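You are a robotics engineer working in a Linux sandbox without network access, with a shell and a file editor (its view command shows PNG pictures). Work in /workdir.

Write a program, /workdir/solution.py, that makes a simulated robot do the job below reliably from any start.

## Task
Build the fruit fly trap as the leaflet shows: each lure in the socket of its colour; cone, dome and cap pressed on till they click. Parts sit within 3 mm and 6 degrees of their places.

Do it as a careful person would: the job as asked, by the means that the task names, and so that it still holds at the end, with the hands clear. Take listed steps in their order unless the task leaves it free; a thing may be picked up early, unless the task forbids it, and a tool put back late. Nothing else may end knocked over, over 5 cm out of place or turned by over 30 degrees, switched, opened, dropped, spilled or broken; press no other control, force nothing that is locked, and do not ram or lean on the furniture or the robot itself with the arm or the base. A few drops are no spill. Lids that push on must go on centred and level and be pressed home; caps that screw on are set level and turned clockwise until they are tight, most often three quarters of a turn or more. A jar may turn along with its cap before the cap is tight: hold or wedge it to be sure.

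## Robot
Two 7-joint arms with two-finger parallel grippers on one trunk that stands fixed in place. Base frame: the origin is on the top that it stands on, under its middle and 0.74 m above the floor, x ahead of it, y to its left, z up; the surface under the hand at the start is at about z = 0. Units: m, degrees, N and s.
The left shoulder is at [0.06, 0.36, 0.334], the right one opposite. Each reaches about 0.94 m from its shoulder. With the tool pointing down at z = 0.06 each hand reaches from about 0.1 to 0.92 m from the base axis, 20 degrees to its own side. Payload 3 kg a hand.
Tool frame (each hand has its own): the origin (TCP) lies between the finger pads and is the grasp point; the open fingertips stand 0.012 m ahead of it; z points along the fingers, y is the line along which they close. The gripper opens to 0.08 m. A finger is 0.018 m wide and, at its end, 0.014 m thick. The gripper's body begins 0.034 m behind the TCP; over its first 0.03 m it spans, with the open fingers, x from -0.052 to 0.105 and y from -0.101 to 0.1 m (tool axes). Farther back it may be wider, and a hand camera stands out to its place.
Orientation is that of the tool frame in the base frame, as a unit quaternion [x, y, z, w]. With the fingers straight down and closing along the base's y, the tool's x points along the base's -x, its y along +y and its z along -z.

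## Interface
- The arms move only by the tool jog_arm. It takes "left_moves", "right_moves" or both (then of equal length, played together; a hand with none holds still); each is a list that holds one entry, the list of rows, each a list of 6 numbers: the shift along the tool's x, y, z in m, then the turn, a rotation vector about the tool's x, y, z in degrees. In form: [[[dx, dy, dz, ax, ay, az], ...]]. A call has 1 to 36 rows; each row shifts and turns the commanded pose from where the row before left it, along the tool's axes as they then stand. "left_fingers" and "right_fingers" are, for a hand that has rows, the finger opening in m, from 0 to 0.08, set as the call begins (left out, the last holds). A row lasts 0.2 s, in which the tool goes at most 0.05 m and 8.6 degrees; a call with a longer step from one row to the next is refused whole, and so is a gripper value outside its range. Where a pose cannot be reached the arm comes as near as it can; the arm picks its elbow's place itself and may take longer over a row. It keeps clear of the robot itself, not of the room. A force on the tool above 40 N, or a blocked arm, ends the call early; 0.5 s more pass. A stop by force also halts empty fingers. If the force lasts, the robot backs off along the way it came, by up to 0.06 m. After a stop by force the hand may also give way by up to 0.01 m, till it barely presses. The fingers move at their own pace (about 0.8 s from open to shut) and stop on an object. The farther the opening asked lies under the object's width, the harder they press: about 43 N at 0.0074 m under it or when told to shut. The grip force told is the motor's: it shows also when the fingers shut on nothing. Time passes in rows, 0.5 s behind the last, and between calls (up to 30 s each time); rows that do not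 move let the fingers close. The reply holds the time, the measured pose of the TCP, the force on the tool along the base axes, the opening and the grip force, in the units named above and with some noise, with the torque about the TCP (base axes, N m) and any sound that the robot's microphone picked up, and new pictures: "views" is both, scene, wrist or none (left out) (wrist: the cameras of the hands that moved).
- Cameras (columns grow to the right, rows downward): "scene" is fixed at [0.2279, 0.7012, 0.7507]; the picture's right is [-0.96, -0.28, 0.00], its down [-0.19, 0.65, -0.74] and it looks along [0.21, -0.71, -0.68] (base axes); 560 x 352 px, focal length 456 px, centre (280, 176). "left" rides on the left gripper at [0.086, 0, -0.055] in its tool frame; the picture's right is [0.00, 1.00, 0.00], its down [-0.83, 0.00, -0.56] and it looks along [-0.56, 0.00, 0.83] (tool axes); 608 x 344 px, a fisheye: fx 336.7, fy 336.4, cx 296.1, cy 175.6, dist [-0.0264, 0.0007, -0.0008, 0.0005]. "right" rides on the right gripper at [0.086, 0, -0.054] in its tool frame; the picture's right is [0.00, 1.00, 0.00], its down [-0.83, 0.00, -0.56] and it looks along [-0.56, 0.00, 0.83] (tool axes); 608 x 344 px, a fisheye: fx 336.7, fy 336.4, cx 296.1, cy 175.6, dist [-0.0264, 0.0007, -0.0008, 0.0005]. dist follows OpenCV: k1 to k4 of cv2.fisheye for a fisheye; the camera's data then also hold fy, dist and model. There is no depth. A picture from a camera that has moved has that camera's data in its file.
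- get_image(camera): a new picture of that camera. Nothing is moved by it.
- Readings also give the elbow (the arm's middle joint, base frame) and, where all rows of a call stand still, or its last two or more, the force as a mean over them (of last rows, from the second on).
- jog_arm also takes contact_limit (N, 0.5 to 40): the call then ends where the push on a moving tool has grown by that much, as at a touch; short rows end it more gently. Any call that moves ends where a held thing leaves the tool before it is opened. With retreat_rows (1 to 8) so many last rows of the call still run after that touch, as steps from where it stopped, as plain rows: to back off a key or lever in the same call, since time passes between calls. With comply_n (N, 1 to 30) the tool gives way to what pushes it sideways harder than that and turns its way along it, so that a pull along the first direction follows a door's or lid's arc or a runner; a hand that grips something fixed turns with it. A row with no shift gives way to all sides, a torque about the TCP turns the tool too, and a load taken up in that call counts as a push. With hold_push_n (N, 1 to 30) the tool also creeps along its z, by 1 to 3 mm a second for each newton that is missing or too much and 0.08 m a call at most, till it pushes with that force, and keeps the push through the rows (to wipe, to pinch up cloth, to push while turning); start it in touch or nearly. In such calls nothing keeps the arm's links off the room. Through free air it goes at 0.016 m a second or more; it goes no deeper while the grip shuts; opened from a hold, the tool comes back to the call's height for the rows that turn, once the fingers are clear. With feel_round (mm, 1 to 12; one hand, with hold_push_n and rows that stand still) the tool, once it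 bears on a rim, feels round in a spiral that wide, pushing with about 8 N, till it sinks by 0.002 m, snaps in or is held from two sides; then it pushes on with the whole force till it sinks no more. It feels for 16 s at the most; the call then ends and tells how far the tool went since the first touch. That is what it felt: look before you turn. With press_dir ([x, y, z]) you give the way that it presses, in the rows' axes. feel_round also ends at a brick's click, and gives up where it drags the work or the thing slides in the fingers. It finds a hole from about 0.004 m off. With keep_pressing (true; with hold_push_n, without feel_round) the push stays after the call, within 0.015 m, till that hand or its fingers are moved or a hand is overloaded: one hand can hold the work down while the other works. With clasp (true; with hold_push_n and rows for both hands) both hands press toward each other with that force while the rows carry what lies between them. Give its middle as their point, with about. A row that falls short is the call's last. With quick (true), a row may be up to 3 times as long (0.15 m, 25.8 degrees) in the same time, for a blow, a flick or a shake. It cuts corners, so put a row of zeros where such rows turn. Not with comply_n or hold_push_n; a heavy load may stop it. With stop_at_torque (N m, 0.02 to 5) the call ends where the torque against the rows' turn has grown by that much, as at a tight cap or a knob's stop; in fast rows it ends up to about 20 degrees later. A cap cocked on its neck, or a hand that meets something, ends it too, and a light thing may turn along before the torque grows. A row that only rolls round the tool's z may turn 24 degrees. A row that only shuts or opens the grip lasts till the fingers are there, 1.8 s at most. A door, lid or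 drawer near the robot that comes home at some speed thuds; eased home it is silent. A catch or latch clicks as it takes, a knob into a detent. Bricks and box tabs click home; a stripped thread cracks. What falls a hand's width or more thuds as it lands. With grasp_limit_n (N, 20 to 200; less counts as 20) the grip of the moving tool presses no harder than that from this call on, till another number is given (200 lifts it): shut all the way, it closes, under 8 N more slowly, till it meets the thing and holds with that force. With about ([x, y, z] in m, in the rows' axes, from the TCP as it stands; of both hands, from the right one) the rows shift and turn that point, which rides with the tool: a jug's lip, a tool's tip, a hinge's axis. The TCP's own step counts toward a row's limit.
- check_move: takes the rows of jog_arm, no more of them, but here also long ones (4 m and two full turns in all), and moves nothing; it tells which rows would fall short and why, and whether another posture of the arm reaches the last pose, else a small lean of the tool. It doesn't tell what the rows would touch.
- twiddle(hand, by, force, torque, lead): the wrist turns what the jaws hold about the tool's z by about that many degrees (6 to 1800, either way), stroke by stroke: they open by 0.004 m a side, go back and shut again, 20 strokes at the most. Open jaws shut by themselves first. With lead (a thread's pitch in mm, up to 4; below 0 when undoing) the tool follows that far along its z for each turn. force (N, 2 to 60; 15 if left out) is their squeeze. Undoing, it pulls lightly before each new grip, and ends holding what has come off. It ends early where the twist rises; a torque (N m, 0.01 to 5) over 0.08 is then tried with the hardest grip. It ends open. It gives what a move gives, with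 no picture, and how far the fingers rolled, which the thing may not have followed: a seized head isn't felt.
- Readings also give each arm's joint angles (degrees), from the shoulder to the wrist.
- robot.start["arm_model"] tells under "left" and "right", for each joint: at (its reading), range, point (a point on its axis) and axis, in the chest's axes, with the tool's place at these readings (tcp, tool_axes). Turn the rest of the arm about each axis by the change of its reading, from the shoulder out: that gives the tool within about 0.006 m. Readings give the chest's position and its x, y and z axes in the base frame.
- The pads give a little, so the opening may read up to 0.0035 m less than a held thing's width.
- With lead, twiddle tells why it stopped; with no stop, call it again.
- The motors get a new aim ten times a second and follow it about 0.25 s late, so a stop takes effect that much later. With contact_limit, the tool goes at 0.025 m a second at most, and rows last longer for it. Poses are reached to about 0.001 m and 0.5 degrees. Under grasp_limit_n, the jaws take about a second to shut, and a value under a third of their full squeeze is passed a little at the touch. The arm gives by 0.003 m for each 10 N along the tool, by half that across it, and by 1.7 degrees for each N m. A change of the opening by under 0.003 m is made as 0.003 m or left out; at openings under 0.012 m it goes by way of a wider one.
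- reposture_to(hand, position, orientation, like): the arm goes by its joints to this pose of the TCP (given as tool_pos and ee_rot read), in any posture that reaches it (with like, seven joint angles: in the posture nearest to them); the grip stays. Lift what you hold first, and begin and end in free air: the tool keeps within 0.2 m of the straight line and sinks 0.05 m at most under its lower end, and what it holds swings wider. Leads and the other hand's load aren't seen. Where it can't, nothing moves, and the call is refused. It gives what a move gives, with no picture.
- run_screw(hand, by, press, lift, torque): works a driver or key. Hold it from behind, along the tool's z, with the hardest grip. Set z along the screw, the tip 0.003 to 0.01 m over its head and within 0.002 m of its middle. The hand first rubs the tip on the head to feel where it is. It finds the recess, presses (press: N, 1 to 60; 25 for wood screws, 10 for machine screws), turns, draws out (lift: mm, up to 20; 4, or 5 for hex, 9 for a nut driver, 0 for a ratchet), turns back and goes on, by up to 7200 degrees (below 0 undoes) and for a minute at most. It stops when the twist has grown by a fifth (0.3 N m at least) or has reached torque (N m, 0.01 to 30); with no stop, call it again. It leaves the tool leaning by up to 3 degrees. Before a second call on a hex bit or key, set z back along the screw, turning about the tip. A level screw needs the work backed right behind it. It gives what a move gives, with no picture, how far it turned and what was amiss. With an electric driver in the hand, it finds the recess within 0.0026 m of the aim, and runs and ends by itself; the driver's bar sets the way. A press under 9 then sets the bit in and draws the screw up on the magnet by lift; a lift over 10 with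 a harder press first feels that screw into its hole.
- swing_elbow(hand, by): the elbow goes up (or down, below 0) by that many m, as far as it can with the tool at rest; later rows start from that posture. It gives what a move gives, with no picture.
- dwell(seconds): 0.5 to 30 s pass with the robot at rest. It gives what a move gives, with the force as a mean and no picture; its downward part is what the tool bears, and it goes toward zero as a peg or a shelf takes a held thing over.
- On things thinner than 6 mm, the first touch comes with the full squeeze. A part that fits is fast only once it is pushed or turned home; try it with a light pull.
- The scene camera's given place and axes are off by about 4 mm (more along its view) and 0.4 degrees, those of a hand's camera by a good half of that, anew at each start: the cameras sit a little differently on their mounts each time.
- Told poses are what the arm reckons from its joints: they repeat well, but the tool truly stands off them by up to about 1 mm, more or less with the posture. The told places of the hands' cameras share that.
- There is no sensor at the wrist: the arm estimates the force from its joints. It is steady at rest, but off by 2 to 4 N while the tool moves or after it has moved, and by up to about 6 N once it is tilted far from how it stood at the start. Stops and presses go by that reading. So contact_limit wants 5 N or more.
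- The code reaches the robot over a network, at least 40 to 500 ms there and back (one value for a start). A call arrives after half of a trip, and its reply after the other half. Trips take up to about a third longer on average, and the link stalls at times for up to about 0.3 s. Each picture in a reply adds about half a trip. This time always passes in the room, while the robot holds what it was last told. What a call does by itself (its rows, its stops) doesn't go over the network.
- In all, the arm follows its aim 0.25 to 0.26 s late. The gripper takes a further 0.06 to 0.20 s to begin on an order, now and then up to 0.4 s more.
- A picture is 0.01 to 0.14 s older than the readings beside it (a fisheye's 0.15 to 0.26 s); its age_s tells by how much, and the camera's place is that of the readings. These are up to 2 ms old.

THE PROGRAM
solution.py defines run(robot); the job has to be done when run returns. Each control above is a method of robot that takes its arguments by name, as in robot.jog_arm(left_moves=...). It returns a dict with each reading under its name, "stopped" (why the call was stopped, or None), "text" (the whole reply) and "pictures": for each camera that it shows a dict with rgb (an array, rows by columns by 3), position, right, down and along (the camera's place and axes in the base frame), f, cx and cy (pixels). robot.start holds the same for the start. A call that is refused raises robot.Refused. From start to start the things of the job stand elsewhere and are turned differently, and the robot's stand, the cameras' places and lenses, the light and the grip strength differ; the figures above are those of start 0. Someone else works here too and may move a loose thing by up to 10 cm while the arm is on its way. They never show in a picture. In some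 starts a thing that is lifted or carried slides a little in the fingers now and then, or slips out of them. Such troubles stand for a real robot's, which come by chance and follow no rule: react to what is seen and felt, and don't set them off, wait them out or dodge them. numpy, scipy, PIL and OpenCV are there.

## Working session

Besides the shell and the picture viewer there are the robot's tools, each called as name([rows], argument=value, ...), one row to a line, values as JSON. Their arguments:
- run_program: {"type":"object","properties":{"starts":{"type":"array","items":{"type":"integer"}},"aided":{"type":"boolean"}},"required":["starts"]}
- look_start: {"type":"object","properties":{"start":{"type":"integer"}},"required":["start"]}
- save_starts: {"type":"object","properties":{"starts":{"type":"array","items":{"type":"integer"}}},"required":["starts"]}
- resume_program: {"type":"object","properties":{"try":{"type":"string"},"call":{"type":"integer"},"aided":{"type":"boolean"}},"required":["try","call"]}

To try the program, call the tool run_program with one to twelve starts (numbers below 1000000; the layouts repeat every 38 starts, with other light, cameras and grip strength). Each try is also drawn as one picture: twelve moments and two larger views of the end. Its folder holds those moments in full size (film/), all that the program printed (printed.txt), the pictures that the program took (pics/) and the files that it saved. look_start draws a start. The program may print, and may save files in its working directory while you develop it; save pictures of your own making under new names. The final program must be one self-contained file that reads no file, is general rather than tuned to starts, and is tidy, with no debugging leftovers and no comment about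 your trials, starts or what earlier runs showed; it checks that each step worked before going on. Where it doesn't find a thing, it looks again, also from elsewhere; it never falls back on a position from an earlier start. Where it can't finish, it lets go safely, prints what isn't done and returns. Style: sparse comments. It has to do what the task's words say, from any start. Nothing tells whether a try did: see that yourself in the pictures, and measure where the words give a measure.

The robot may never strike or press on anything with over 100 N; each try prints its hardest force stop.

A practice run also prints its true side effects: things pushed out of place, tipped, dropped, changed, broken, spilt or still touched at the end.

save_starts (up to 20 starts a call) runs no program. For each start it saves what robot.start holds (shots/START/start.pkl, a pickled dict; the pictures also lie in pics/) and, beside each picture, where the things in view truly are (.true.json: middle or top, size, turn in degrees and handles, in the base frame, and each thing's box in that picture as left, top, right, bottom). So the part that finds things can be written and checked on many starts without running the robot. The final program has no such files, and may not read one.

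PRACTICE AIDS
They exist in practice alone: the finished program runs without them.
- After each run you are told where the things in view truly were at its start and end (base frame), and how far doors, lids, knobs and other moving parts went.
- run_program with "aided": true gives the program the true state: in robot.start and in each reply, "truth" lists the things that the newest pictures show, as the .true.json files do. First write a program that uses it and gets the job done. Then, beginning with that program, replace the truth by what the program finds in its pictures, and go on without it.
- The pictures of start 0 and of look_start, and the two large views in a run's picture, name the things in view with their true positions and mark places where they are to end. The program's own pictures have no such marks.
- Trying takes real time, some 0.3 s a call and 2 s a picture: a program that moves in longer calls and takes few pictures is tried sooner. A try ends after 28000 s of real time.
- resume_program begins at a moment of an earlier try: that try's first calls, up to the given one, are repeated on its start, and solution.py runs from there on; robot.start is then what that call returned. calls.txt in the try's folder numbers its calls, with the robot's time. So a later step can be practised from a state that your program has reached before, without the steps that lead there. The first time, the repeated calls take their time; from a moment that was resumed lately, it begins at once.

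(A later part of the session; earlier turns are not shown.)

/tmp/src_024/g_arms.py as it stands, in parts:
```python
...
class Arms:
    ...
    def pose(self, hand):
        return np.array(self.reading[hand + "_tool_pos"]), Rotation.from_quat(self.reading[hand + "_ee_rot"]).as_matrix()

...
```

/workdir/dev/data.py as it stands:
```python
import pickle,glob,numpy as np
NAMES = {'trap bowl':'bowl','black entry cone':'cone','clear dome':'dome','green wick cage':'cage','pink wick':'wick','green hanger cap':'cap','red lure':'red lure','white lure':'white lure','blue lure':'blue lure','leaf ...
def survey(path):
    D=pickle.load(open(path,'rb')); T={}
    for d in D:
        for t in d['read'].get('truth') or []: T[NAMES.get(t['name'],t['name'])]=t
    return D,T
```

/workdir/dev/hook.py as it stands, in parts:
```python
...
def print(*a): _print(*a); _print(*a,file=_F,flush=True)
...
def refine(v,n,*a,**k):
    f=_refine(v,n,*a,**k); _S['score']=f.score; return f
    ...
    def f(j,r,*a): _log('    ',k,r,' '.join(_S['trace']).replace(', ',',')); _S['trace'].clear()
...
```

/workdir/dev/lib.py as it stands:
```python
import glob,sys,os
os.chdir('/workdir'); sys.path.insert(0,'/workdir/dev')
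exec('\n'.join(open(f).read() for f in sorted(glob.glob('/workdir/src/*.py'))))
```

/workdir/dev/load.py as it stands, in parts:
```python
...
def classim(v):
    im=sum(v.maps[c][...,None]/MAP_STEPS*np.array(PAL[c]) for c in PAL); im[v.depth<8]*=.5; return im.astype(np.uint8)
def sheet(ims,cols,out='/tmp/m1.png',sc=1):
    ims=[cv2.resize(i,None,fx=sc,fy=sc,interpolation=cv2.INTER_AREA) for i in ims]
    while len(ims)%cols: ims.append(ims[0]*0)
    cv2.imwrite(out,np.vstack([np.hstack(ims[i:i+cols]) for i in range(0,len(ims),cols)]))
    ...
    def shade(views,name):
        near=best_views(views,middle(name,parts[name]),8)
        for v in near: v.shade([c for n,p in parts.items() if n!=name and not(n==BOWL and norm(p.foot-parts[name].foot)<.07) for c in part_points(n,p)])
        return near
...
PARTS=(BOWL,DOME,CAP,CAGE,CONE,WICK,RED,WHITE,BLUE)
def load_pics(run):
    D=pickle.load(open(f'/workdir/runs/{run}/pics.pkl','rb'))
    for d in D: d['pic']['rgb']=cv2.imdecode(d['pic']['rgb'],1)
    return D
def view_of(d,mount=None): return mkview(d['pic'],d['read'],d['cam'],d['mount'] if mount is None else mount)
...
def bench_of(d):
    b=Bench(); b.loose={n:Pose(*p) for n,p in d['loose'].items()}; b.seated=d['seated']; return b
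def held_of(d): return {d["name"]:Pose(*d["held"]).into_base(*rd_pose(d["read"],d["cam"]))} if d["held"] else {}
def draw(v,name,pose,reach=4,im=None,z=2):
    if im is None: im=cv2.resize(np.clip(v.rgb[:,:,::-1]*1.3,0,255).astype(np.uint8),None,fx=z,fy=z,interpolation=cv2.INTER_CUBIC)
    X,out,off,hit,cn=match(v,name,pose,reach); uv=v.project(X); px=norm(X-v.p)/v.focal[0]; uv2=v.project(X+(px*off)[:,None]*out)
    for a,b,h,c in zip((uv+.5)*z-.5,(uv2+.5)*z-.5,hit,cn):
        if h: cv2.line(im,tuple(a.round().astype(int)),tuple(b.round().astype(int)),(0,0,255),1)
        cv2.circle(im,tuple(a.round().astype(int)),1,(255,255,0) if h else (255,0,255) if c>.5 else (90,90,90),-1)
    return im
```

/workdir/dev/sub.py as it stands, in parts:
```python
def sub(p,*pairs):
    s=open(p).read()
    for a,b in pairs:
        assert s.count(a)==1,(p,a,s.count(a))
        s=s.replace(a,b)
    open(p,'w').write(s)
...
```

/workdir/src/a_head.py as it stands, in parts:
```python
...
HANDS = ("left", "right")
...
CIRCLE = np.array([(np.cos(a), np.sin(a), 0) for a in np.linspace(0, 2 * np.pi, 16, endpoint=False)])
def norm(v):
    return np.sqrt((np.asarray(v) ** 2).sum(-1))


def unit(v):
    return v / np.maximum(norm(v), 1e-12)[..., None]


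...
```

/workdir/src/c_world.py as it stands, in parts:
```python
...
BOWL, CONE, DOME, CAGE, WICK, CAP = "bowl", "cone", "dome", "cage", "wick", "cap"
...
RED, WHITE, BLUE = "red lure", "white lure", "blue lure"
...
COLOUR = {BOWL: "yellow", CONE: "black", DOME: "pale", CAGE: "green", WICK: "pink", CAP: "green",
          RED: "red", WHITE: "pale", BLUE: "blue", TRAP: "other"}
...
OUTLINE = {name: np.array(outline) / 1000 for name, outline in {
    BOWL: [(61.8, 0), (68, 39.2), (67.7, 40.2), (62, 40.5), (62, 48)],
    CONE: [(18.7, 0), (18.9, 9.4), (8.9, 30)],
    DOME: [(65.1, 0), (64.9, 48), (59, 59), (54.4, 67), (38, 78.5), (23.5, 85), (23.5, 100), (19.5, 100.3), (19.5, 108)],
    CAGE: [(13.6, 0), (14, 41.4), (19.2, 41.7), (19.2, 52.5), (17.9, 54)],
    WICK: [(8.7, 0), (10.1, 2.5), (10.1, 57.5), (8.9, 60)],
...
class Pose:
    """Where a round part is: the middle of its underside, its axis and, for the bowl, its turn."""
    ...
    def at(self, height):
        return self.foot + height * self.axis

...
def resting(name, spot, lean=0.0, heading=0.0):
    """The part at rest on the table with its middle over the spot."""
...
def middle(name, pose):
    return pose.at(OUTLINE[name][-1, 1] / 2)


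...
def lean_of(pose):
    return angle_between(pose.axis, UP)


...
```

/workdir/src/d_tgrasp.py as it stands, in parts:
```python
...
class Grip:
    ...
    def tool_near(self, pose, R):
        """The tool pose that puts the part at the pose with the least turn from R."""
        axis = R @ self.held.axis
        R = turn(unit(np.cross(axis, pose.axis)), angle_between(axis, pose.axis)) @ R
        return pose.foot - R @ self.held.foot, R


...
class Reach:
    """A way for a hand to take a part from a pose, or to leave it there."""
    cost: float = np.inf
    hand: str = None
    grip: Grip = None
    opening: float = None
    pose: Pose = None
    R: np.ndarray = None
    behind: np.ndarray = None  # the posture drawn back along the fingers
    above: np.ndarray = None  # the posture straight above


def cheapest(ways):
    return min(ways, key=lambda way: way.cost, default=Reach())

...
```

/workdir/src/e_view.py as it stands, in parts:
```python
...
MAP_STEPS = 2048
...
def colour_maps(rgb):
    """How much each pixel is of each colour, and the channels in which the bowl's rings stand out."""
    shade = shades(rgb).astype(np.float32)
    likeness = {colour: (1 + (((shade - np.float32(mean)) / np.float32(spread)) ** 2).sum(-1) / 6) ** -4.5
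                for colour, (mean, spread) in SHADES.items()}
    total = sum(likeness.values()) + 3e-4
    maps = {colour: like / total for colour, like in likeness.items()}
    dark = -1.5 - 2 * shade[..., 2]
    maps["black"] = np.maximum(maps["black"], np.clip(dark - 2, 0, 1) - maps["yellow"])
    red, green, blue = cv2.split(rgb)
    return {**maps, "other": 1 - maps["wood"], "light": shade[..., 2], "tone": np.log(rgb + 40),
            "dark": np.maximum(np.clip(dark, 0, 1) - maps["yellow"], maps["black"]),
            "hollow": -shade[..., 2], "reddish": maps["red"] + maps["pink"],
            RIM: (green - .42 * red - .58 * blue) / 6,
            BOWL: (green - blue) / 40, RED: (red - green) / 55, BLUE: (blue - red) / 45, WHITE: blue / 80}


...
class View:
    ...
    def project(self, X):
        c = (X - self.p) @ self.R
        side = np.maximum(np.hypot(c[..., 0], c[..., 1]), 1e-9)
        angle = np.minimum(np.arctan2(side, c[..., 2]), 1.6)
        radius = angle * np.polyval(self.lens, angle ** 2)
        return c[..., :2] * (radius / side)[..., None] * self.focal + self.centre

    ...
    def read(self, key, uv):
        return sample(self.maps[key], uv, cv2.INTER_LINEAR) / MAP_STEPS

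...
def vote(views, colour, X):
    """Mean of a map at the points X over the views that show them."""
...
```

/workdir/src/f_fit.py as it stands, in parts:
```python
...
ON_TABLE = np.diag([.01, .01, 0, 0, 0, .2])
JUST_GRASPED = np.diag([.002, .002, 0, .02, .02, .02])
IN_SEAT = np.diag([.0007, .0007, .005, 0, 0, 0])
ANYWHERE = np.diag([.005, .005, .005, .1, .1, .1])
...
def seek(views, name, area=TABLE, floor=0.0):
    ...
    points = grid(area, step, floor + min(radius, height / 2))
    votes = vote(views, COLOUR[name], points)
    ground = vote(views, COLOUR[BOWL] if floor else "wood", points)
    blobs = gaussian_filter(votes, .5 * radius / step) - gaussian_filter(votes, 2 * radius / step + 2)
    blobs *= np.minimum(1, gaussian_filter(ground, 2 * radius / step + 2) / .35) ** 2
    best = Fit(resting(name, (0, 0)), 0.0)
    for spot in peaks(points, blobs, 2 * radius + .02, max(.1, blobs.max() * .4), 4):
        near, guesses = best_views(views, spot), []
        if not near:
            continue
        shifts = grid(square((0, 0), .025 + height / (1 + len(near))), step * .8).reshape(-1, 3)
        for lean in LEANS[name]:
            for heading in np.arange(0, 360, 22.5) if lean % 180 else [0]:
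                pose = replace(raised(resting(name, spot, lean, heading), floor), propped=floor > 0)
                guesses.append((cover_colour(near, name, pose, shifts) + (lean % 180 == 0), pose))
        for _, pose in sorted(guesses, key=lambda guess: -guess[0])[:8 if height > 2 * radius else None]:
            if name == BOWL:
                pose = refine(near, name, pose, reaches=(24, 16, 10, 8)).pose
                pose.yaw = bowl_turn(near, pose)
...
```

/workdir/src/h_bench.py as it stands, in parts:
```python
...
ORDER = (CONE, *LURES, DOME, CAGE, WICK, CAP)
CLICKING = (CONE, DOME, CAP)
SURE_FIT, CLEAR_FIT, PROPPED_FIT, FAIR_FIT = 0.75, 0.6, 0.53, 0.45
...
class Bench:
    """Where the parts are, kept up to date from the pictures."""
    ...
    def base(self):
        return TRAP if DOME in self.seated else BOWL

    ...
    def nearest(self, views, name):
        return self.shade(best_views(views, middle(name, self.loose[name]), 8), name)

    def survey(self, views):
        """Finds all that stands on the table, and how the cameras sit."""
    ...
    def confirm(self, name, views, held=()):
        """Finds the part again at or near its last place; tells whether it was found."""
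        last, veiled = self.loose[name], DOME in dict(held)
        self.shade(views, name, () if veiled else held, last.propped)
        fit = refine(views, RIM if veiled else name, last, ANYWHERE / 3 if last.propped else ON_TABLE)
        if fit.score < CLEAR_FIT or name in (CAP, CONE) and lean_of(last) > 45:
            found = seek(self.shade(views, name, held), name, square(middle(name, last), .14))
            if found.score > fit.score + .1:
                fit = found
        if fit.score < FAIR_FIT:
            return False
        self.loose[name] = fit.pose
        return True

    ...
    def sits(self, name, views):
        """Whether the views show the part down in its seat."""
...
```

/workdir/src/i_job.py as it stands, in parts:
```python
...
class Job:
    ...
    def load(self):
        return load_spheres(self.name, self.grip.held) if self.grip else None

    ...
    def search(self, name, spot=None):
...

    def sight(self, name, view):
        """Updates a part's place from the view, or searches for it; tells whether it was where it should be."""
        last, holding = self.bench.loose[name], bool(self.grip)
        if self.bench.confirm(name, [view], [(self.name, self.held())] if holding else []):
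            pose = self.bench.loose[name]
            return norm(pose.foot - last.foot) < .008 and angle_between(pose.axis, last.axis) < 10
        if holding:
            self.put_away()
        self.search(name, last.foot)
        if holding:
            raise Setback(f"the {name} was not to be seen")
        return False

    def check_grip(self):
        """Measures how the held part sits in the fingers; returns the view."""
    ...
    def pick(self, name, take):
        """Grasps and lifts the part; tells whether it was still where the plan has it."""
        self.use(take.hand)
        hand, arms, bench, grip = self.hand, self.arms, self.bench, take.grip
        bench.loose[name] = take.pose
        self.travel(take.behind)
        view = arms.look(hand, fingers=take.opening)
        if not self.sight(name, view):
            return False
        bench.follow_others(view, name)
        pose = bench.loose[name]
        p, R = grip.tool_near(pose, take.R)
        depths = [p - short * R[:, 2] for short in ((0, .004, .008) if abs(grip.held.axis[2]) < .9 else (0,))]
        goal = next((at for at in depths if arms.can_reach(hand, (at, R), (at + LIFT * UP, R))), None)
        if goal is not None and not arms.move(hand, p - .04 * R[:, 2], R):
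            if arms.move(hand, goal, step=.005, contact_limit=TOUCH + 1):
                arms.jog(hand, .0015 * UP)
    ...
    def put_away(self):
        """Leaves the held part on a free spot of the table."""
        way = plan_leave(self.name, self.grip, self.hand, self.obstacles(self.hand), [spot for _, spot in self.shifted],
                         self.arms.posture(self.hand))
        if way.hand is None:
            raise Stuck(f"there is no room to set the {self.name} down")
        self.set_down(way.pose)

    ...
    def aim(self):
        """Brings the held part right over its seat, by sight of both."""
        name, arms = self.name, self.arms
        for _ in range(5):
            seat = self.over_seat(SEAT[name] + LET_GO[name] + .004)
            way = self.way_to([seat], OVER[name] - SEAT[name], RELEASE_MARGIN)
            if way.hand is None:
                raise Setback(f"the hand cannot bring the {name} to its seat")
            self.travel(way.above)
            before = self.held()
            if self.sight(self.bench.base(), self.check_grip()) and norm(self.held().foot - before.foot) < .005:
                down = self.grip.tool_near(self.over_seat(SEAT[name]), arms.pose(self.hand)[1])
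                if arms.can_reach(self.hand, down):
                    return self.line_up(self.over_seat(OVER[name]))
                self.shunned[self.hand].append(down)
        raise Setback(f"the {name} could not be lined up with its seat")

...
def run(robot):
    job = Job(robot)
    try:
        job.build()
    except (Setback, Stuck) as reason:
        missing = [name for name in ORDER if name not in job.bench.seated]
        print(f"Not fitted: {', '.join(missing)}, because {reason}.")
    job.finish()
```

View /tmp/m1.png

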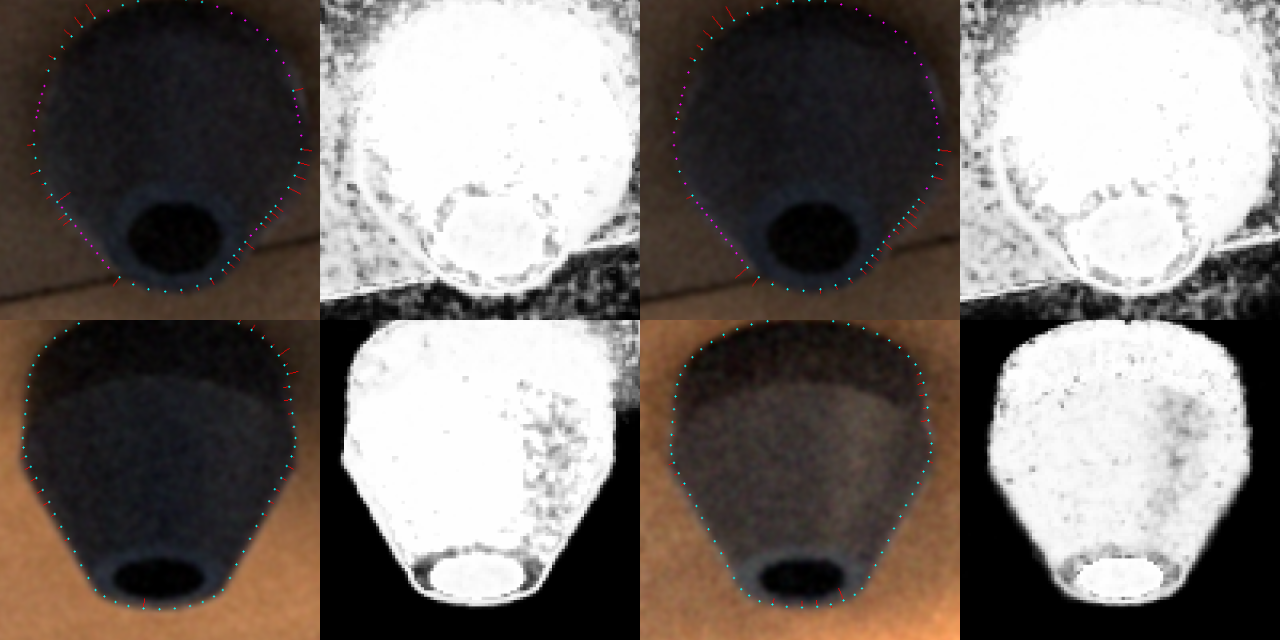

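```bash
cd /workdir/dev && cat > t36.py <<'E'
exec(open('/workdir/dev/load.py').read())
ims=[]
for run,n in (('028_start64',232),('026_start51',122)):
    D={d['n']:d for d in load_pics(run)}
    d=D[n]; v=view_of(d); b=bench_of(d); v.shade([])
    seat=b.seat(WHITE); f=refine([v],WHITE,seat,IN_SEAT,reaches=(10,7,5,4)); print(f.score,f.pose.foot-seat.foot)
    c=v.project(middle(WHITE,seat)).round().astype(int); z=3; h=70
    def crop(im,zz=1):
        M=np.array([[z/zz,0,z*(h-c[0])],[0,z/zz,z*(h-c[1])]],float); return cv2.warpAffine(im,M,(2*h*z,2*h*z),flags=cv2.INTER_NEAREST)
    ims.append(crop(draw(v,WHITE,f.pose,z=3),3)); ims.append(crop(classim(v)))
D={d['n']:d for d in load_pics('028_start64')}
for n in (235,237):
    v=view_of(D[n]); pose=Pose(np.array([.143,.71,.008]),unit(np.array([1,-.03,.02])))
    c=v.project(middle(WHITE,pose)).round().astype(int); print(c, v.p)
    ims.append(crop(draw(v,WHITE,pose,z=3),3))
sheet(ims,3,'/tmp/m1.png',1)
E
python t36.py
```

```text
0.39059595195260494 [3.95416955e-04 5.29443116e-05 1.81180145e-03]
0.3208521386072084 [0.00081231 0.00099733 0.00078343]
[ 73 264] [0.58613032 0.32552136 0.31791569]
[-30   8] [0.51897899 0.46507311 0.31760545]
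```

View /tmp/m1.png

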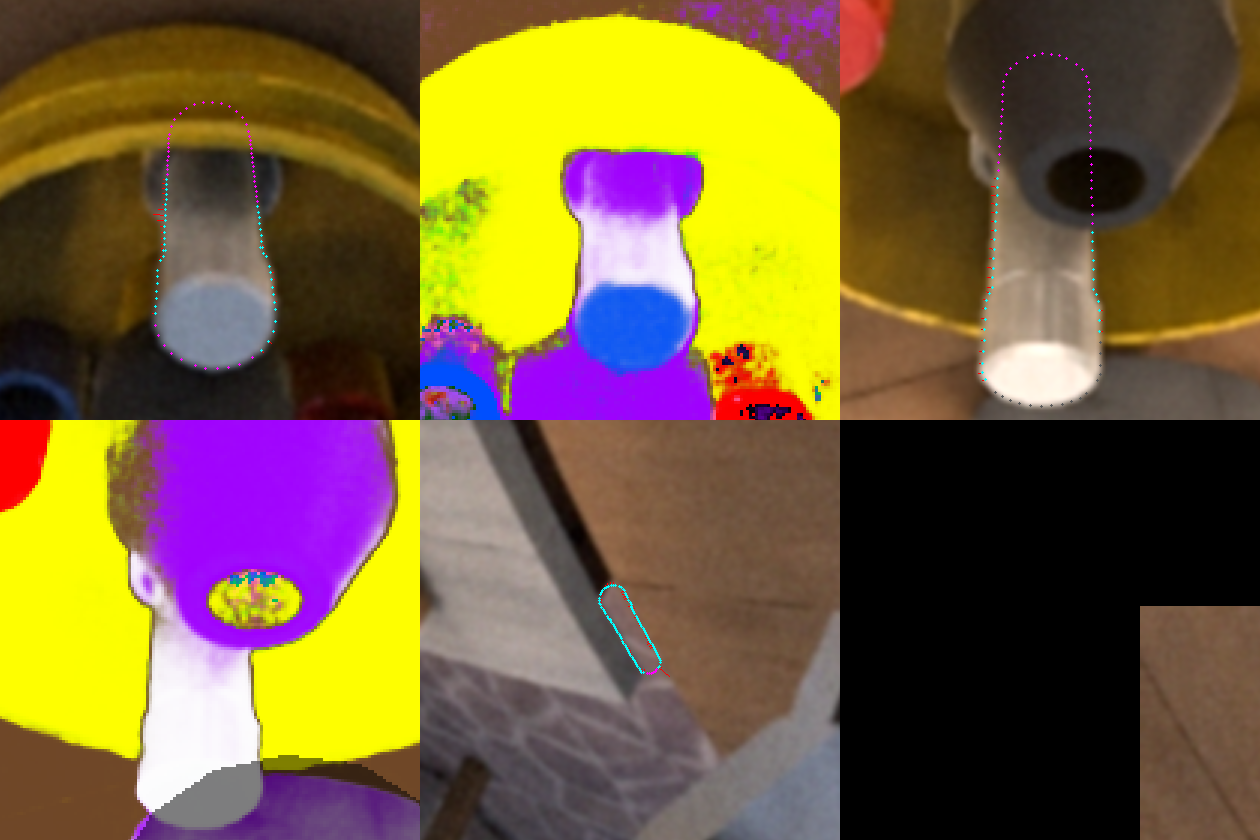

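```bash
cd /workdir/dev && cat > t37.py <<'E'
exec(open('/workdir/dev/load.py').read())
import os
S=[];C=[]
for f in sorted(glob.glob('/workdir/runs/02[0-8]_*/pics.pkl')):
    run=f.split('/')[-2]
    try: D=pickle.load(open(f,'rb'))
    except Exception as e: continue
    for d in D:
        d['run']=run
        if d['tag']=='insert' and d['seated'] and d['seated'][-1] not in CLICKING and not d['held']: S.append(d)
        if CONE not in d['seated'] and d['tag']!='survey' and (d['name']==CONE and d['held'] or d['tag'] in('pick','set_down') and CONE in d['loose']): C.append(d)
print(len(S),len(C)); pickle.dump(S,open('/tmp/sits.pkl','wb')); pickle.dump(C,open('/tmp/cones.pkl','wb'))
E
python t37.py; cat > t38.py <<'E'
exec(open('/workdir/dev/load.py').read())
S=pickle.load(open('/tmp/sits.pkl','rb')); R={}; A={}
for d in S:
    d['pic']['rgb']=cv2.imdecode(d['pic']['rgb'],1); v=view_of(d); b=bench_of(d); name=d['seated'][-1]
    b.confirm(b.base(),[v]); v.shade([])
    for n,store in ((name,R),(ORDER[ORDER.index(name)+1],A)):
        if n in CLICKING: continue
        seat=b.seat(n); radius,height=OUTLINE[n][-1]
        f=refine([v],n,seat,IN_SEAT,reaches=(10,7,5,4))
        off=norm(np.cross(unit(seat.at(height)-v.p),f.pose.foot-seat.foot))
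        col=vote([v],COLOUR[n],(seat.at(height)+.8*radius*CIRCLE)[None]).mean()
        store.setdefault(n,[]).append((round(f.score,2),round(off*1000,1),round(col,2),d['run'][:3]+d['run'][9:]))
for n,r in R.items(): print('SEATED',n,len(r),'lowest',[tuple(map(str,x)) for x in sorted(r)[:8]],'maxoff',sorted(x[1] for x in r)[-3:],'mincol',sorted(x[2] for x in r)[:4])
for n,r in A.items(): print('ABSENT',n,len(r),'highest',[tuple(map(str,x)) for x in sorted(r)[-5:]],'maxcol',sorted(x[2] for x in r)[-3:])
E
python t38.py | sed "s/np.float64//g; s/'//g"
```

```text
300 371
SEATED red lure 65 lowest [(0.39, 0.0, 0.75, 02438), (0.4, 1.0, 0.76, 02117), (0.41, 0.5, 0.67, 0214), (0.42, 0.9, 0.75, 02655), (0.44, 0.7, 0.76, 02235), (0.45, 0.4, 0.76, 02860), (0.46, 0.6, 0.76, 02444), (0.46, 0.7, 0.76, 02233)] maxoff [(1.0), (1.0), (1.8)] mincol [(0.33), (0.42), (0.57), (0.62)]
SEATED white lure 62 lowest [(0.35, 0.6, 0.28, 02651), (0.39, 0.6, 0.07, 02864), (0.41, 0.7, 0.7, 02443), (0.43, 0.4, 0.75, 02112), (0.43, 0.7, 0.75, 02013), (0.43, 0.8, 0.75, 02313), (0.44, 0.3, 0.75, 02860), (0.45, 0.4, 0.76, 02658)] maxoff [(1.0), (1.0), (1.4)] mincol [(0.07), (0.28), (0.59), (0.6)]
SEATED blue lure 59 lowest [(0.36, 1.3, 0.77, 02123), (0.37, 0.2, 0.77, 02110), (0.39, 0.9, 0.77, 02862), (0.4, 0.8, 0.77, 02447), (0.43, 0.5, 0.77, 02444), (0.44, 0.6, 0.77, 02013), (0.45, 0.4, 0.77, 02863), (0.45, 0.5, 0.77, 02117)] maxoff [(1.0), (1.3), (1.4)] mincol [(0.75), (0.77), (0.77), (0.77)]
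SEATED cage 58 lowest [(0.41, 0.2, 0.77, 02656), (0.42, 0.3, 0.77, 02110), (0.46, 1.0, 0.77, 02120), (0.47, 0.3, 0.77, 0230), (0.47, 0.4, 0.77, 02118), (0.48, 0.2, 0.77, 02438), (0.48, 0.3, 0.77, 02658), (0.49, 0.7, 0.77, 02441)] maxoff [(1.2), (1.2), (1.4)] mincol [(0.76), (0.77), (0.77), (0.77)]
SEATED wick 56 lowest [(0.29, 0.4, 0.76, 02117), (0.3, 1.0, 0.75, 02867), (0.3, 1.3, 0.76, 02229), (0.33, 1.1, 0.76, 02232), (0.33, 1.1, 0.76, 02655), (0.34, 0.0, 0.76, 02652), (0.34, 0.3, 0.76, 02438), (0.35, 0.4, 0.76, 02014)] maxoff [(1.7), (1.8), (2.0)] mincol [(0.74), (0.75), (0.75), (0.75)]
ABSENT white lure 65 highest [(0.24, 1.8, 0.11, 02658), (0.26, 0.2, 0.0, 02650), (0.26, 0.5, 0.0, 02850), (0.27, 4.5, 0.0, 0253), (0.29, 0.4, 0.0, 02112)] maxcol [(0.18), (0.19), (0.19)]
ABSENT blue lure 62 highest [(0.27, 3.3, 0.0, 02865), (0.27, 4.3, 0.0, 0232), (0.28, 4.1, 0.0, 02231), (0.29, 1.3, 0.13, 0216), (0.3, 0.7, 0.11, 02123)] maxcol [(0.19), (0.19), (0.19)]
ABSENT wick 58 highest [(0.0, 0.0, 0.0, 02864), (0.0, 0.0, 0.0, 02865), (0.0, 0.0, 0.0, 02866), (0.0, 0.0, 0.0, 02867), (0.0, 0.0, 0.0, 02868)] maxcol [(0.0), (0.0), (0.0)]
```

```bash
cd /workdir/dev && cat > t39.py <<'E'
exec(open('/workdir/dev/load.py').read())
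C=pickle.load(open('/tmp/cones.pkl','rb'))
def variants(v):
    rgb=v.rgb; r,g,b=cv2.split(rgb.astype(np.float32)); old=v.maps['dark']/MAP_STEPS
    warm=(r-b)/(r+b+6)
    grey=np.clip((.3-warm)/.2,0,1)
    lg=v.maps['light']/MAP_STEPS
    yield 'old',old
    yield 'half',old*(.5+.5*grey)
    yield 'third',old*(.35+.65*grey)
    yield 'deep',old*(.5+.5*np.maximum(grey,np.clip(-2*lg-2.8,0,1)))
    yield 'plus',old*(.6+.9*grey)
rows=[]
for d in C:
    if d['held'] and d['name']!=CONE: continue
    d['pic']['rgb']=cv2.imdecode(d['pic']['rgb'],1); v=view_of(d); b=bench_of(d)
    res={}
    for k,m in list(variants(v)):
        v.maps['dark']=(m*MAP_STEPS).astype(np.int16)
        if d['held']:
            v.shade([]); pose=held_of(d)[CONE]; f=refine([v],CONE,pose,JUST_GRASPED,pose.foot,(8,6,4,4)); kind='held'
        else:
            pose=b.loose[CONE]
            if d['run']=='028_start64': pose=resting(CONE,(.178,.061))
            b.shade([v],CONE,(),pose.propped); f=refine([v],CONE,pose,ANYWHERE/3 if pose.propped else ON_TABLE)
            kind='propped' if pose.propped else 'grasped' if d['read'][d['cam']+'_finger_force']>10 else 'table'
        res[k]=(f.score,norm(f.pose.foot-pose.foot)*1000)
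    rows.append((kind,d['run'],d['n'],res))
for kind in ('table','grasped','held','propped'):
    R=[r for r in rows if r[0]==kind]; print(kind,len(R))
    for k in R[0][3]:
        s=np.array([r[3][k] for r in R]); print('  ',k,'score pct',np.percentile(s[:,0],[2,5,10,25,50,75]).round(2),'shift',np.percentile(s[:,1],[50,75,90]).round(2))
for r in rows:
    if r[0]=='table' and r[3]['old'][0]<.6: print(r[1],r[2],{k:'%.2f'%x[0] for k,x in r[3].items()})
E
python t39.py
```

```text
table 159
   old score pct [0.   0.   0.   0.34 0.8  0.83] shift [1.03 1.56 2.52]
   half score pct [0.   0.   0.   0.67 0.8  0.83] shift [1.07 1.72 2.44]
   third score pct [0.   0.   0.   0.66 0.8  0.83] shift [1.05 1.64 2.3 ]
   deep score pct [0.   0.   0.   0.67 0.8  0.83] shift [1.07 1.68 2.48]
   plus score pct [0.   0.   0.   0.67 0.8  0.83] shift [1.07 1.67 2.48]
grasped 103
   old score pct [0.   0.   0.15 0.49 0.56 0.63] shift [0.9  1.29 2.  ]
   half score pct [0.   0.   0.14 0.5  0.58 0.64] shift [0.89 1.26 1.91]
   third score pct [0.   0.   0.14 0.45 0.58 0.65] shift [0.9  1.29 1.9 ]
   deep score pct [0.   0.   0.14 0.51 0.59 0.64] shift [0.89 1.25 1.88]
   plus score pct [0.   0.   0.14 0.53 0.61 0.66] shift [0.87 1.26 1.85]
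held 102
   old score pct [0.2  0.37 0.46 0.54 0.59 0.64] shift [0.5  0.79 1.02]
   half score pct [0.18 0.25 0.34 0.48 0.57 0.62] shift [0.51 0.82 1.  ]
   third score pct [0.12 0.2  0.27 0.44 0.55 0.62] shift [0.52 0.83 1.04]
   deep score pct [0.18 0.25 0.35 0.48 0.57 0.62] shift [0.51 0.82 1.  ]
   plus score pct [0.22 0.36 0.41 0.52 0.58 0.63] shift [0.49 0.79 1.03]
propped 0Traceback (most recent call last):
  File "/workdir/dev/t39.py", line 31, in <module>
    for k in R[0][3]:
             ~^^^
IndexError: list index out of range
```

```bash
cd /workdir/dev && sed -i "s/for kind in ('table','grasped','held','propped'):/for kind in ('table','grasped','held'):/; s/if r\[0\]=='table' and r\[3\]\['old'\]\[0\]<.6/if r[0]=='table' and .05<r[3]['old'][0]<.7 or r[0]=='held' and r[3]['plus'][0]<.42/; s/print(r\[1\],r\[2\]/print(r[0],r[1],r[2]/" t39.py && python t39.py | tail -n +19
```

```text
held 020_start14 79 {'old': '0.01', 'half': '0.01', 'third': '0.01', 'deep': '0.01', 'plus': '0.04'}
held 020_start15 54 {'old': '0.37', 'half': '0.37', 'third': '0.37', 'deep': '0.37', 'plus': '0.38'}
held 021_start17 44 {'old': '0.20', 'half': '0.25', 'third': '0.27', 'deep': '0.25', 'plus': '0.26'}
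held 021_start23 45 {'old': '0.35', 'half': '0.24', 'third': '0.21', 'deep': '0.24', 'plus': '0.29'}
table 023_start9 50 {'old': '0.59', 'half': '0.50', 'third': '0.44', 'deep': '0.51', 'plus': '0.53'}
table 023_start9 64 {'old': '0.28', 'half': '0.30', 'third': '0.31', 'deep': '0.30', 'plus': '0.30'}
table 023_start9 70 {'old': '0.41', 'half': '0.37', 'third': '0.26', 'deep': '0.30', 'plus': '0.32'}
table 023_start9 76 {'old': '0.33', 'half': '0.30', 'third': '0.32', 'deep': '0.30', 'plus': '0.32'}
held 024_start38 44 {'old': '0.46', 'half': '0.27', 'third': '0.20', 'deep': '0.27', 'plus': '0.38'}
held 024_start44 43 {'old': '0.38', 'half': '0.34', 'third': '0.31', 'deep': '0.34', 'plus': '0.36'}
table 025_start3 60 {'old': '0.61', 'half': '0.61', 'third': '0.61', 'deep': '0.61', 'plus': '0.61'}
table 025_start3 86 {'old': '0.08', 'half': '0.08', 'third': '0.08', 'deep': '0.08', 'plus': '0.08'}
table 025_start3 96 {'old': '0.65', 'half': '0.65', 'third': '0.65', 'deep': '0.65', 'plus': '0.65'}
held 025_start3 105 {'old': '0.17', 'half': '0.18', 'third': '0.17', 'deep': '0.18', 'plus': '0.18'}
table 025_start3 110 {'old': '0.48', 'half': '0.49', 'third': '0.49', 'deep': '0.49', 'plus': '0.49'}
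table 025_start3 129 {'old': '0.08', 'half': '0.05', 'third': '0.05', 'deep': '0.07', 'plus': '0.09'}
table 025_start36 89 {'old': '0.60', 'half': '0.60', 'third': '0.60', 'deep': '0.60', 'plus': '0.60'}
table 025_start36 128 {'old': '0.06', 'half': '0.06', 'third': '0.06', 'deep': '0.06', 'plus': '0.06'}
table 025_start36 167 {'old': '0.49', 'half': '0.52', 'third': '0.50', 'deep': '0.52', 'plus': '0.52'}
table 025_start37 59 {'old': '0.13', 'half': '0.13', 'third': '0.13', 'deep': '0.13', 'plus': '0.13'}
table 025_start37 90 {'old': '0.06', 'half': '0.03', 'third': '0.02', 'deep': '0.03', 'plus': '0.05'}
table 025_start5 59 {'old': '0.54', 'half': '0.54', 'third': '0.54', 'deep': '0.54', 'plus': '0.54'}
held 025_start5 68 {'old': '0.23', 'half': '0.22', 'third': '0.22', 'deep': '0.22', 'plus': '0.22'}
table 025_start5 73 {'old': '0.05', 'half': '0.06', 'third': '0.06', 'deep': '0.05', 'plus': '0.07'}
table 025_start5 95 {'old': '0.27', 'half': '0.27', 'third': '0.27', 'deep': '0.27', 'plus': '0.27'}
held 026_start51 45 {'old': '0.52', 'half': '0.32', 'third': '0.12', 'deep': '0.32', 'plus': '0.41'}
table 028_start64 35 {'old': '0.28', 'half': '0.73', 'third': '0.74', 'deep': '0.72', 'plus': '0.76'}
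table 028_start64 43 {'old': '0.25', 'half': '0.68', 'third': '0.71', 'deep': '0.68', 'plus': '0.73'}
table 028_start64 47 {'old': '0.64', 'half': '0.69', 'third': '0.70', 'deep': '0.69', 'plus': '0.69'}
table 028_start64 50 {'old': '0.35', 'half': '0.71', 'third': '0.75', 'deep': '0.71', 'plus': '0.76'}
table 028_start64 73 {'old': '0.38', 'half': '0.71', 'third': '0.74', 'deep': '0.71', 'plus': '0.76'}
table 028_start64 83 {'old': '0.32', 'half': '0.72', 'third': '0.74', 'deep': '0.72', 'plus': '0.76'}
table 028_start64 93 {'old': '0.22', 'half': '0.74', 'third': '0.77', 'deep': '0.73', 'plus': '0.78'}
table 028_start64 103 {'old': '0.19', 'half': '0.74', 'third': '0.78', 'deep': '0.74', 'plus': '0.79'}
table 028_start64 113 {'old': '0.24', 'half': '0.74', 'third': '0.75', 'deep': '0.74', 'plus': '0.76'}
table 028_start64 123 {'old': '0.32', 'half': '0.69', 'third': '0.73', 'deep': '0.69', 'plus': '0.75'}
table 028_start64 133 {'old': '0.24', 'half': '0.73', 'third': '0.76', 'deep': '0.73', 'plus': '0.76'}
table 028_start64 143 {'old': '0.36', 'half': '0.74', 'third': '0.75', 'deep': '0.74', 'plus': '0.76'}
table 028_start64 153 {'old': '0.61', 'half': '0.78', 'third': '0.77', 'deep': '0.77', 'plus': '0.79'}
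held 028_start65 44 {'old': '0.43', 'half': '0.30', 'third': '0.33', 'deep': '0.30', 'plus': '0.37'}
held 028_start68 44 {'old': '0.53', 'half': '0.15', 'third': '0.15', 'deep': '0.15', 'plus': '0.37'}
```

```bash
cd /workdir/dev && python - <<'E'
s=open('t39.py').read()
i=s.index("    yield 'half'"); j=s.index("rows=[]")
s=s[:i]+"""    yield 'plus',old*(.6+.9*grey)
    yield 'one',old*(1+.7*grey)
    yield 'eight',old*(.8+.8*grey)
    g2=np.clip((.17-(r-g)/(r+g+4))/.12,0,1)
    yield 'rg',old*(.8+.7*g2)
"""+s[j:]
open('t39.py','w').write(s)
E
python t39.py | grep -v 025_start
```

```text
table 159
   old score pct [0.   0.   0.   0.34 0.8  0.83] shift [1.03 1.56 2.52]
   plus score pct [0.   0.   0.   0.67 0.8  0.83] shift [1.07 1.67 2.48]
   one score pct [0.   0.   0.   0.67 0.8  0.83] shift [1.06 1.68 2.46]
   eight score pct [0.   0.   0.   0.67 0.8  0.83] shift [1.07 1.68 2.48]
   rg score pct [0.   0.   0.   0.68 0.8  0.83] shift [1.05 1.64 2.32]
grasped 103
   old score pct [0.   0.   0.15 0.49 0.56 0.63] shift [0.9  1.29 2.  ]
   plus score pct [0.   0.   0.14 0.53 0.61 0.66] shift [0.87 1.26 1.85]
   one score pct [0.   0.   0.15 0.54 0.62 0.66] shift [0.88 1.28 1.87]
   eight score pct [0.   0.   0.14 0.54 0.62 0.66] shift [0.88 1.26 1.88]
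   rg score pct [0.   0.   0.14 0.53 0.61 0.66] shift [0.88 1.27 1.87]
held 102
   old score pct [0.2  0.37 0.46 0.54 0.59 0.64] shift [0.5  0.79 1.02]
   plus score pct [0.22 0.36 0.41 0.52 0.58 0.63] shift [0.49 0.79 1.03]
   one score pct [0.23 0.4  0.48 0.55 0.6  0.65] shift [0.49 0.77 1.02]
   eight score pct [0.24 0.38 0.47 0.54 0.59 0.64] shift [0.49 0.79 1.02]
   rg score pct [0.23 0.38 0.47 0.55 0.6  0.65] shift [0.5  0.8  1.02]
held 020_start14 79 {'old': '0.01', 'plus': '0.04', 'one': '0.04', 'eight': '0.04', 'rg': '0.04'}
held 020_start15 54 {'old': '0.37', 'plus': '0.38', 'one': '0.40', 'eight': '0.40', 'rg': '0.40'}
held 021_start17 44 {'old': '0.20', 'plus': '0.26', 'one': '0.25', 'eight': '0.24', 'rg': '0.25'}
held 021_start23 45 {'old': '0.35', 'plus': '0.29', 'one': '0.40', 'eight': '0.37', 'rg': '0.37'}
table 023_start9 50 {'old': '0.59', 'plus': '0.53', 'one': '0.58', 'eight': '0.56', 'rg': '0.56'}
table 023_start9 64 {'old': '0.28', 'plus': '0.30', 'one': '0.31', 'eight': '0.30', 'rg': '0.23'}
table 023_start9 70 {'old': '0.41', 'plus': '0.32', 'one': '0.33', 'eight': '0.31', 'rg': '0.31'}
table 023_start9 76 {'old': '0.33', 'plus': '0.32', 'one': '0.34', 'eight': '0.33', 'rg': '0.33'}
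held 024_start38 44 {'old': '0.46', 'plus': '0.38', 'one': '0.46', 'eight': '0.42', 'rg': '0.46'}
held 024_start44 43 {'old': '0.38', 'plus': '0.36', 'one': '0.38', 'eight': '0.37', 'rg': '0.38'}
held 026_start51 45 {'old': '0.52', 'plus': '0.41', 'one': '0.53', 'eight': '0.50', 'rg': '0.54'}
table 028_start64 35 {'old': '0.28', 'plus': '0.76', 'one': '0.74', 'eight': '0.74', 'rg': '0.75'}
table 028_start64 43 {'old': '0.25', 'plus': '0.73', 'one': '0.72', 'eight': '0.72', 'rg': '0.71'}
table 028_start64 47 {'old': '0.64', 'plus': '0.69', 'one': '0.69', 'eight': '0.69', 'rg': '0.71'}
table 028_start64 50 {'old': '0.35', 'plus': '0.76', 'one': '0.74', 'eight': '0.75', 'rg': '0.73'}
table 028_start64 73 {'old': '0.38', 'plus': '0.76', 'one': '0.75', 'eight': '0.76', 'rg': '0.72'}
table 028_start64 83 {'old': '0.32', 'plus': '0.76', 'one': '0.75', 'eight': '0.75', 'rg': '0.75'}
table 028_start64 93 {'old': '0.22', 'plus': '0.78', 'one': '0.78', 'eight': '0.78', 'rg': '0.79'}
table 028_start64 103 {'old': '0.19', 'plus': '0.79', 'one': '0.78', 'eight': '0.79', 'rg': '0.73'}
table 028_start64 113 {'old': '0.24', 'plus': '0.76', 'one': '0.76', 'eight': '0.76', 'rg': '0.75'}
table 028_start64 123 {'old': '0.32', 'plus': '0.75', 'one': '0.72', 'eight': '0.73', 'rg': '0.75'}
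table 028_start64 133 {'old': '0.24', 'plus': '0.76', 'one': '0.75', 'eight': '0.77', 'rg': '0.74'}
table 028_start64 143 {'old': '0.36', 'plus': '0.76', 'one': '0.74', 'eight': '0.75', 'rg': '0.73'}
table 028_start64 153 {'old': '0.61', 'plus': '0.79', 'one': '0.77', 'eight': '0.78', 'rg': '0.79'}
held 028_start65 44 {'old': '0.43', 'plus': '0.37', 'one': '0.47', 'eight': '0.46', 'rg': '0.45'}
held 028_start68 44 {'old': '0.53', 'plus': '0.37', 'one': '0.59', 'eight': '0.52', 'rg': '0.57'}
```

```bash
cd /workdir && cp -r src dev/bak/src_028 && python - <<'E'
exec(open('dev/sub.py').read())
sub('src/e_view.py',
("""    red, green, blue = cv2.split(rgb)
""","""    red, green, blue = cv2.split(rgb)
    grey = np.clip(1.5 - 5 * (red - blue) / (red + blue + 6), 0, 1)  # wood keeps its hue in shadow
"""),
("""            "dark": np.maximum(np.clip(dark, 0, 1) - maps["yellow"], maps["black"]),""",
 """            "dark": np.maximum(np.clip(dark, 0, 1) - maps["yellow"], maps["black"]) * (1 + .7 * grey),"""))
sub('src/f_fit.py',("""        if not near:
            continue
        shifts = grid""","""        if len(near) < min(2, len(views)):
            continue
        shifts = grid"""))
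sub('src/h_bench.py',("            if found.score > fit.score + .1:","            if found.score > max(fit.score + .1, CLEAR_FIT):"))
sub('src/d_tgrasp.py',("""    above: np.ndarray = None  # the posture straight above
""","""    above: np.ndarray = None  # the posture straight above

    def tool(self):
        return self.grip.tool_near(self.pose, self.R)
"""))
sub('src/i_job.py',
("    def sight(self, name, view):","    def sight(self, name, view, way=None):"),
("""        if holding:
            self.put_away()
        self.search(name, last.foot)""","""        if way:
            self.shunned[way.hand].append(way.tool())  # the next approach is from another side
        if holding:
            self.put_away()
        self.search(name, last.foot)"""),
("        if not self.sight(name, view):\n            return False","        if not self.sight(name, view, take):\n            return False"),
("self.sight(self.bench.base(), self.check_grip()) and","self.sight(self.bench.base(), self.check_grip(), way) and"),
("    except (Setback, Stuck) as reason:","    except (Setback, Stuck, robot.Refused) as reason:"))
E
cat > dev/t40.py <<'E'
import sys; A=sys.argv[1:]
exec(open('/workdir/dev/load.py').read())
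import re,time
F=sorted(glob.glob('/workdir/runs/02[1-8]_*/pics.pkl'))
seen={}
for f in F: seen[f.split('start')[1].split('/')[0]]=f
for f in list(seen.values())[int(A[0])::2]:
    run=f.split('/')[-2]; D=load_pics(run); M={h:np.zeros(6) for h in HANDS}
    V=[view_of(d,M[d['cam']]) for d in D if d['tag']=='survey']; nxt=next(d for d in D if d['tag']!='survey')
    b=Bench(); b.survey(V)
    out=[]
    for n in PARTS:
        if n not in b.loose: out.append('MISSING '+n); continue
        e=norm(b.loose[n].foot-nxt['loose'][n][0])*1000 if n in nxt['loose'] else 99
        near=b.nearest(V,n); s=refine(near,n,b.loose[n],reaches=(4,)).score
        if e>1.5 or len(near)<3 or s<.62 or lean_of(b.loose[n])>1: out.append('%s d%.1f views %d score %.2f lean %.0f'%(n,e,len(near),s,lean_of(b.loose[n])))
    print(run,len(V),'; '.join(out),flush=True)
E
cd dev; (timeout 570 python t40.py 0 > /tmp/svA.txt 2>&1 & timeout 570 python t40.py 1 > /tmp/svB.txt 2>&1; wait); cat /tmp/svA.txt /tmp/svB.txt | wc -l; awk 'NF>2' /tmp/svA.txt /tmp/svB.txt
```

```text
47
021_start10 14 dome d0.0 views 7 score 0.50 lean 0
022_start34 14 red lure d0.0 views 5 score 0.88 lean 89
```

```bash
cd /workdir && grep -n "red lure\|survey" runs/022_start34/log.txt | cut -c1-220 | head; cat runs/022_start34/printed.txt | head -5; grep -n "dome" runs/021_start10/log.txt | cut -c1-200 | head -5; cut -d' ' -f1 /tmp/svA.txt /tmp/svB.txt | tr '\n' ' '
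```

```text
1:[32 61] survey {'left': [0.9, 0.6, 4.1, 2.6, 0.1, -1.1], 'right': [0.1, 0.1, -2.2, 1.5, 1.0, -5.9]} boxes 12 missing [] 
10:[59 117] === pick red lure left pitch -48 cost 4.2 lean 89 at [0.158 0.449 0.008]
11:[62 126]   confirm red lure True 0.82 [0.1431 0.4206 0.0079] err [-0.6, -0.3, 0.4] tilt 89/89.0
14:[76 148]   confirm red lure True 0.80 [0.3993 0.3776 0.    ] err [-3.7, -3.4, 0.0] tilt 0/0.0
15:[76 148] === pick red lure right pitch -12 cost 0.3 lean 0 at [0.399 0.378 0.032]
16:[80 160]   confirm red lure True 0.85 [0.402  0.3814 0.    ] err [-1.0, 0.4, 0.0] tilt 0/0.0
22:[98 188]   done red lure [([0.393, 0.152, 0.036], 0, [0.004, 0.068]), ([0.375, 0.117, 0.024], 0, [0.0, 0.048])]
Trying again: the cap left the fingers.
1:[32 69] survey {'left': [1.1, 1.0, -2.6, 2.9, -0.5, -2.8], 'right': [0.9, 0.7, 0.1, 0.7, 0.1, 2.9]} boxes 14 missing [] dome err [-2.4, -4.0, 0.0] tilt 0/0.0
40:[135 267] === pick dome left pitch 0 cost 0.2 lean 0 at [ 0.313 -0.123  0.054]
41:[140 278]   confirm dome True 0.83 [ 0.3162 -0.1206  0.    ] err [1.2, -1.6, 0.0] tilt 0/0.0
47:[164 316]   done dome [([0.301, 0.075, 0.094], 0, [0.04, 0.148]), ([0.301, 0.075, 0.024], 0, [0.0, 0.048])]
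71:[203 386]    TRUTH moved dome [0.301, 0.075, 0.094] [0.301, 0.08, 0.094] 0
021_start10 021_start17 021_start20 021_start23 021_start4 022_start26 022_start28 022_start30 022_start32 022_start34 025_start0 023_start2 025_start36 025_start5 024_start38 024_start41 024_start44 024_start46 024_start48 025_start22 026_start51 026_start53 026_start55 026_start57 026_start59 021_start12 021_start18 021_start21 021_start25 021_start6 022_start27 022_start29 022_start31 022_start33 022_start35 025_start13 025_start3 025_start37 025_start9 024_start40 024_start43 024_start45 024_start47 024_start49 028_start50 026_start52 026_start54 
```

```bash
cd /workdir && python - <<'E'
import glob,re,numpy as np
S={};H={}
for f in sorted(glob.glob('/workdir/runs/02[1-46-8]_*/log.txt')):
    cur=None
    for l in open(f):
        m=re.search(r'=== pick (\w+( lure)?)',l)
        if m: cur=m[1]
        m=re.search(r'confirm (.*) (True|False) ([\d.]+)',l)
        if m: S.setdefault(m[1]+(' (dome held)' if cur=='dome' and m[1]=='bowl' else ''),[]).append((float(m[3]),f.split('/')[-2][:3]+'_'+f.split('start')[1].split('/')[0],l.split()[0][1:],m[2][0]))
        m=re.search(r'seen ([\d.]+) d (\[.*?\]) ([\d.]+)',l)
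        if m: H.setdefault(cur,[]).append((float(m[1]),f.split('/')[-2][:3]+'_'+f.split('start')[1].split('/')[0],l.split()[0][1:]))
for k,v in S.items(): print(k,len(v),np.percentile([x[0] for x in v],[5,25,50]).round(2),sorted(v)[:6])
print()
for k,v in H.items(): print('held',k,len(v),np.percentile([x[0] for x in v],[5,25,50]).round(2),sorted(v)[:5])
E
```

```text
cone 92 [0.14 0.61 0.81] [(0.05, '028_64', '73', 'T'), (0.08, '028_64', '35', 'T'), (0.09, '028_64', '133', 'T'), (0.1, '028_64', '123', 'T'), (0.11, '028_64', '39', 'T'), (0.17, '028_64', '47', 'T')]
bowl 477 [0.76 0.82 0.85] [(0.52, '021_6', '85', 'T'), (0.64, '021_6', '148', 'T'), (0.66, '026_53', '44', 'T'), (0.69, '026_55', '121', 'T'), (0.7, '021_23', '120', 'T'), (0.7, '023_13', '142', 'T')]
red lure 77 [0.77 0.83 0.85] [(0.74, '021_6', '60', 'T'), (0.75, '021_6', '64', 'T'), (0.77, '024_44', '66', 'T'), (0.77, '024_47', '81', 'T'), (0.77, '026_56', '62', 'T'), (0.78, '024_38', '62', 'T')]
white lure 77 [0.8  0.84 0.86] [(0.01, '028_64', '239', 'F'), (0.08, '028_50', '121', 'T'), (0.61, '028_50', '96', 'T'), (0.79, '021_12', '83', 'T'), (0.8, '026_50', '83', 'T'), (0.81, '028_50', '82', 'T')]
blue lure 79 [0.82 0.86 0.87] [(0.79, '028_62', '99', 'T'), (0.81, '022_35', '101', 'T'), (0.81, '028_61', '138', 'T'), (0.81, '028_61', '151', 'T'), (0.82, '028_61', '123', 'T'), (0.83, '026_59', '150', 'T')]
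dome 64 [0.62 0.78 0.84] [(0.02, '024_43', '181', 'T'), (0.09, '026_51', '155', 'T'), (0.13, '022_30', '127', 'F'), (0.62, '026_54', '130', 'T'), (0.62, '028_64', '277', 'T'), (0.64, '022_30', '134', 'T')]
bowl (dome held) 69 [0.71 0.77 0.84] [(0.7, '022_28', '138', 'T'), (0.7, '024_48', '145', 'T'), (0.71, '021_10', '149', 'T'), (0.71, '024_49', '154', 'T'), (0.71, '028_64', '285', 'T'), (0.72, '026_53', '145', 'T')]
trap 391 [0.7  0.8  0.84] [(0.18, '021_10', '289', 'T'), (0.24, '021_10', '235', 'T'), (0.56, '022_34', '278', 'T'), (0.57, '022_34', '289', 'T'), (0.61, '021_10', '225', 'T'), (0.61, '021_10', '272', 'T')]
cage 66 [0.73 0.78 0.8 ] [(0.15, '021_10', '177', 'F'), (0.28, '022_35', '154', 'T'), (0.6, '022_35', '156', 'T'), (0.73, '024_41', '168', 'T'), (0.74, '021_10', '210', 'T'), (0.75, '022_34', '181', 'T')]
wick 57 [0.78 0.85 0.87] [(0.75, '022_28', '197', 'T'), (0.76, '028_66', '179', 'T'), (0.77, '026_56', '201', 'T'), (0.78, '021_18', '213', 'T'), (0.79, '026_55', '214', 'T'), (0.81, '021_17', '207', 'T')]
cap 78 [0.23 0.79 0.86] [(0.18, '022_34', '269', 'T'), (0.19, '023_0', '363', 'T'), (0.21, '023_0', '345', 'T'), (0.23, '022_35', '234', 'T'), (0.23, '023_0', '358', 'T'), (0.24, '022_34', '247', 'T')]

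held cone 67 [0.38 0.49 0.55] [(0.3, '024_44', '43'), (0.34, '021_10', '44'), (0.35, '026_55', '58'), (0.37, '021_23', '45'), (0.39, '023_0', '44')]
held red lure 67 [0.58 0.72 0.75] [(0.48, '024_47', '71'), (0.51, '028_50', '69'), (0.56, '021_12', '70'), (0.56, '023_0', '91'), (0.61, '026_50', '70')]
held white lure 66 [0.42 0.69 0.75] [(0.25, '026_51', '102'), (0.25, '026_51', '92'), (0.39, '021_12', '102'), (0.39, '021_12', '92'), (0.49, '026_59', '121')]
held blue lure 69 [0.64 0.71 0.75] [(0.25, '028_61', '160'), (0.61, '028_61', '131'), (0.62, '022_33', '134'), (0.63, '024_38', '122'), (0.66, '026_52', '112')]
held dome 56 [0.41 0.49 0.54] [(0.35, '021_10', '149'), (0.37, '026_53', '145'), (0.39, '028_68', '154'), (0.42, '024_44', '175'), (0.43, '028_66', '138')]
held cage 68 [0.59 0.65 0.7 ] [(0.55, '022_26', '171'), (0.55, '022_29', '177'), (0.58, '021_10', '225'), (0.59, '026_58', '167'), (0.6, '021_10', '205')]
held wick 58 [0.44 0.5  0.51] [(0.38, '022_30', '207'), (0.41, '021_6', '213'), (0.43, '022_30', '217'), (0.44, '021_21', '238'), (0.45, '026_54', '191')]
held cap 62 [0.49 0.62 0.66] [(0.41, '021_25', '257'), (0.43, '023_0', '353'), (0.47, '024_48', '214'), (0.49, '021_10', '272'), (0.52, '022_34', '278')]
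```

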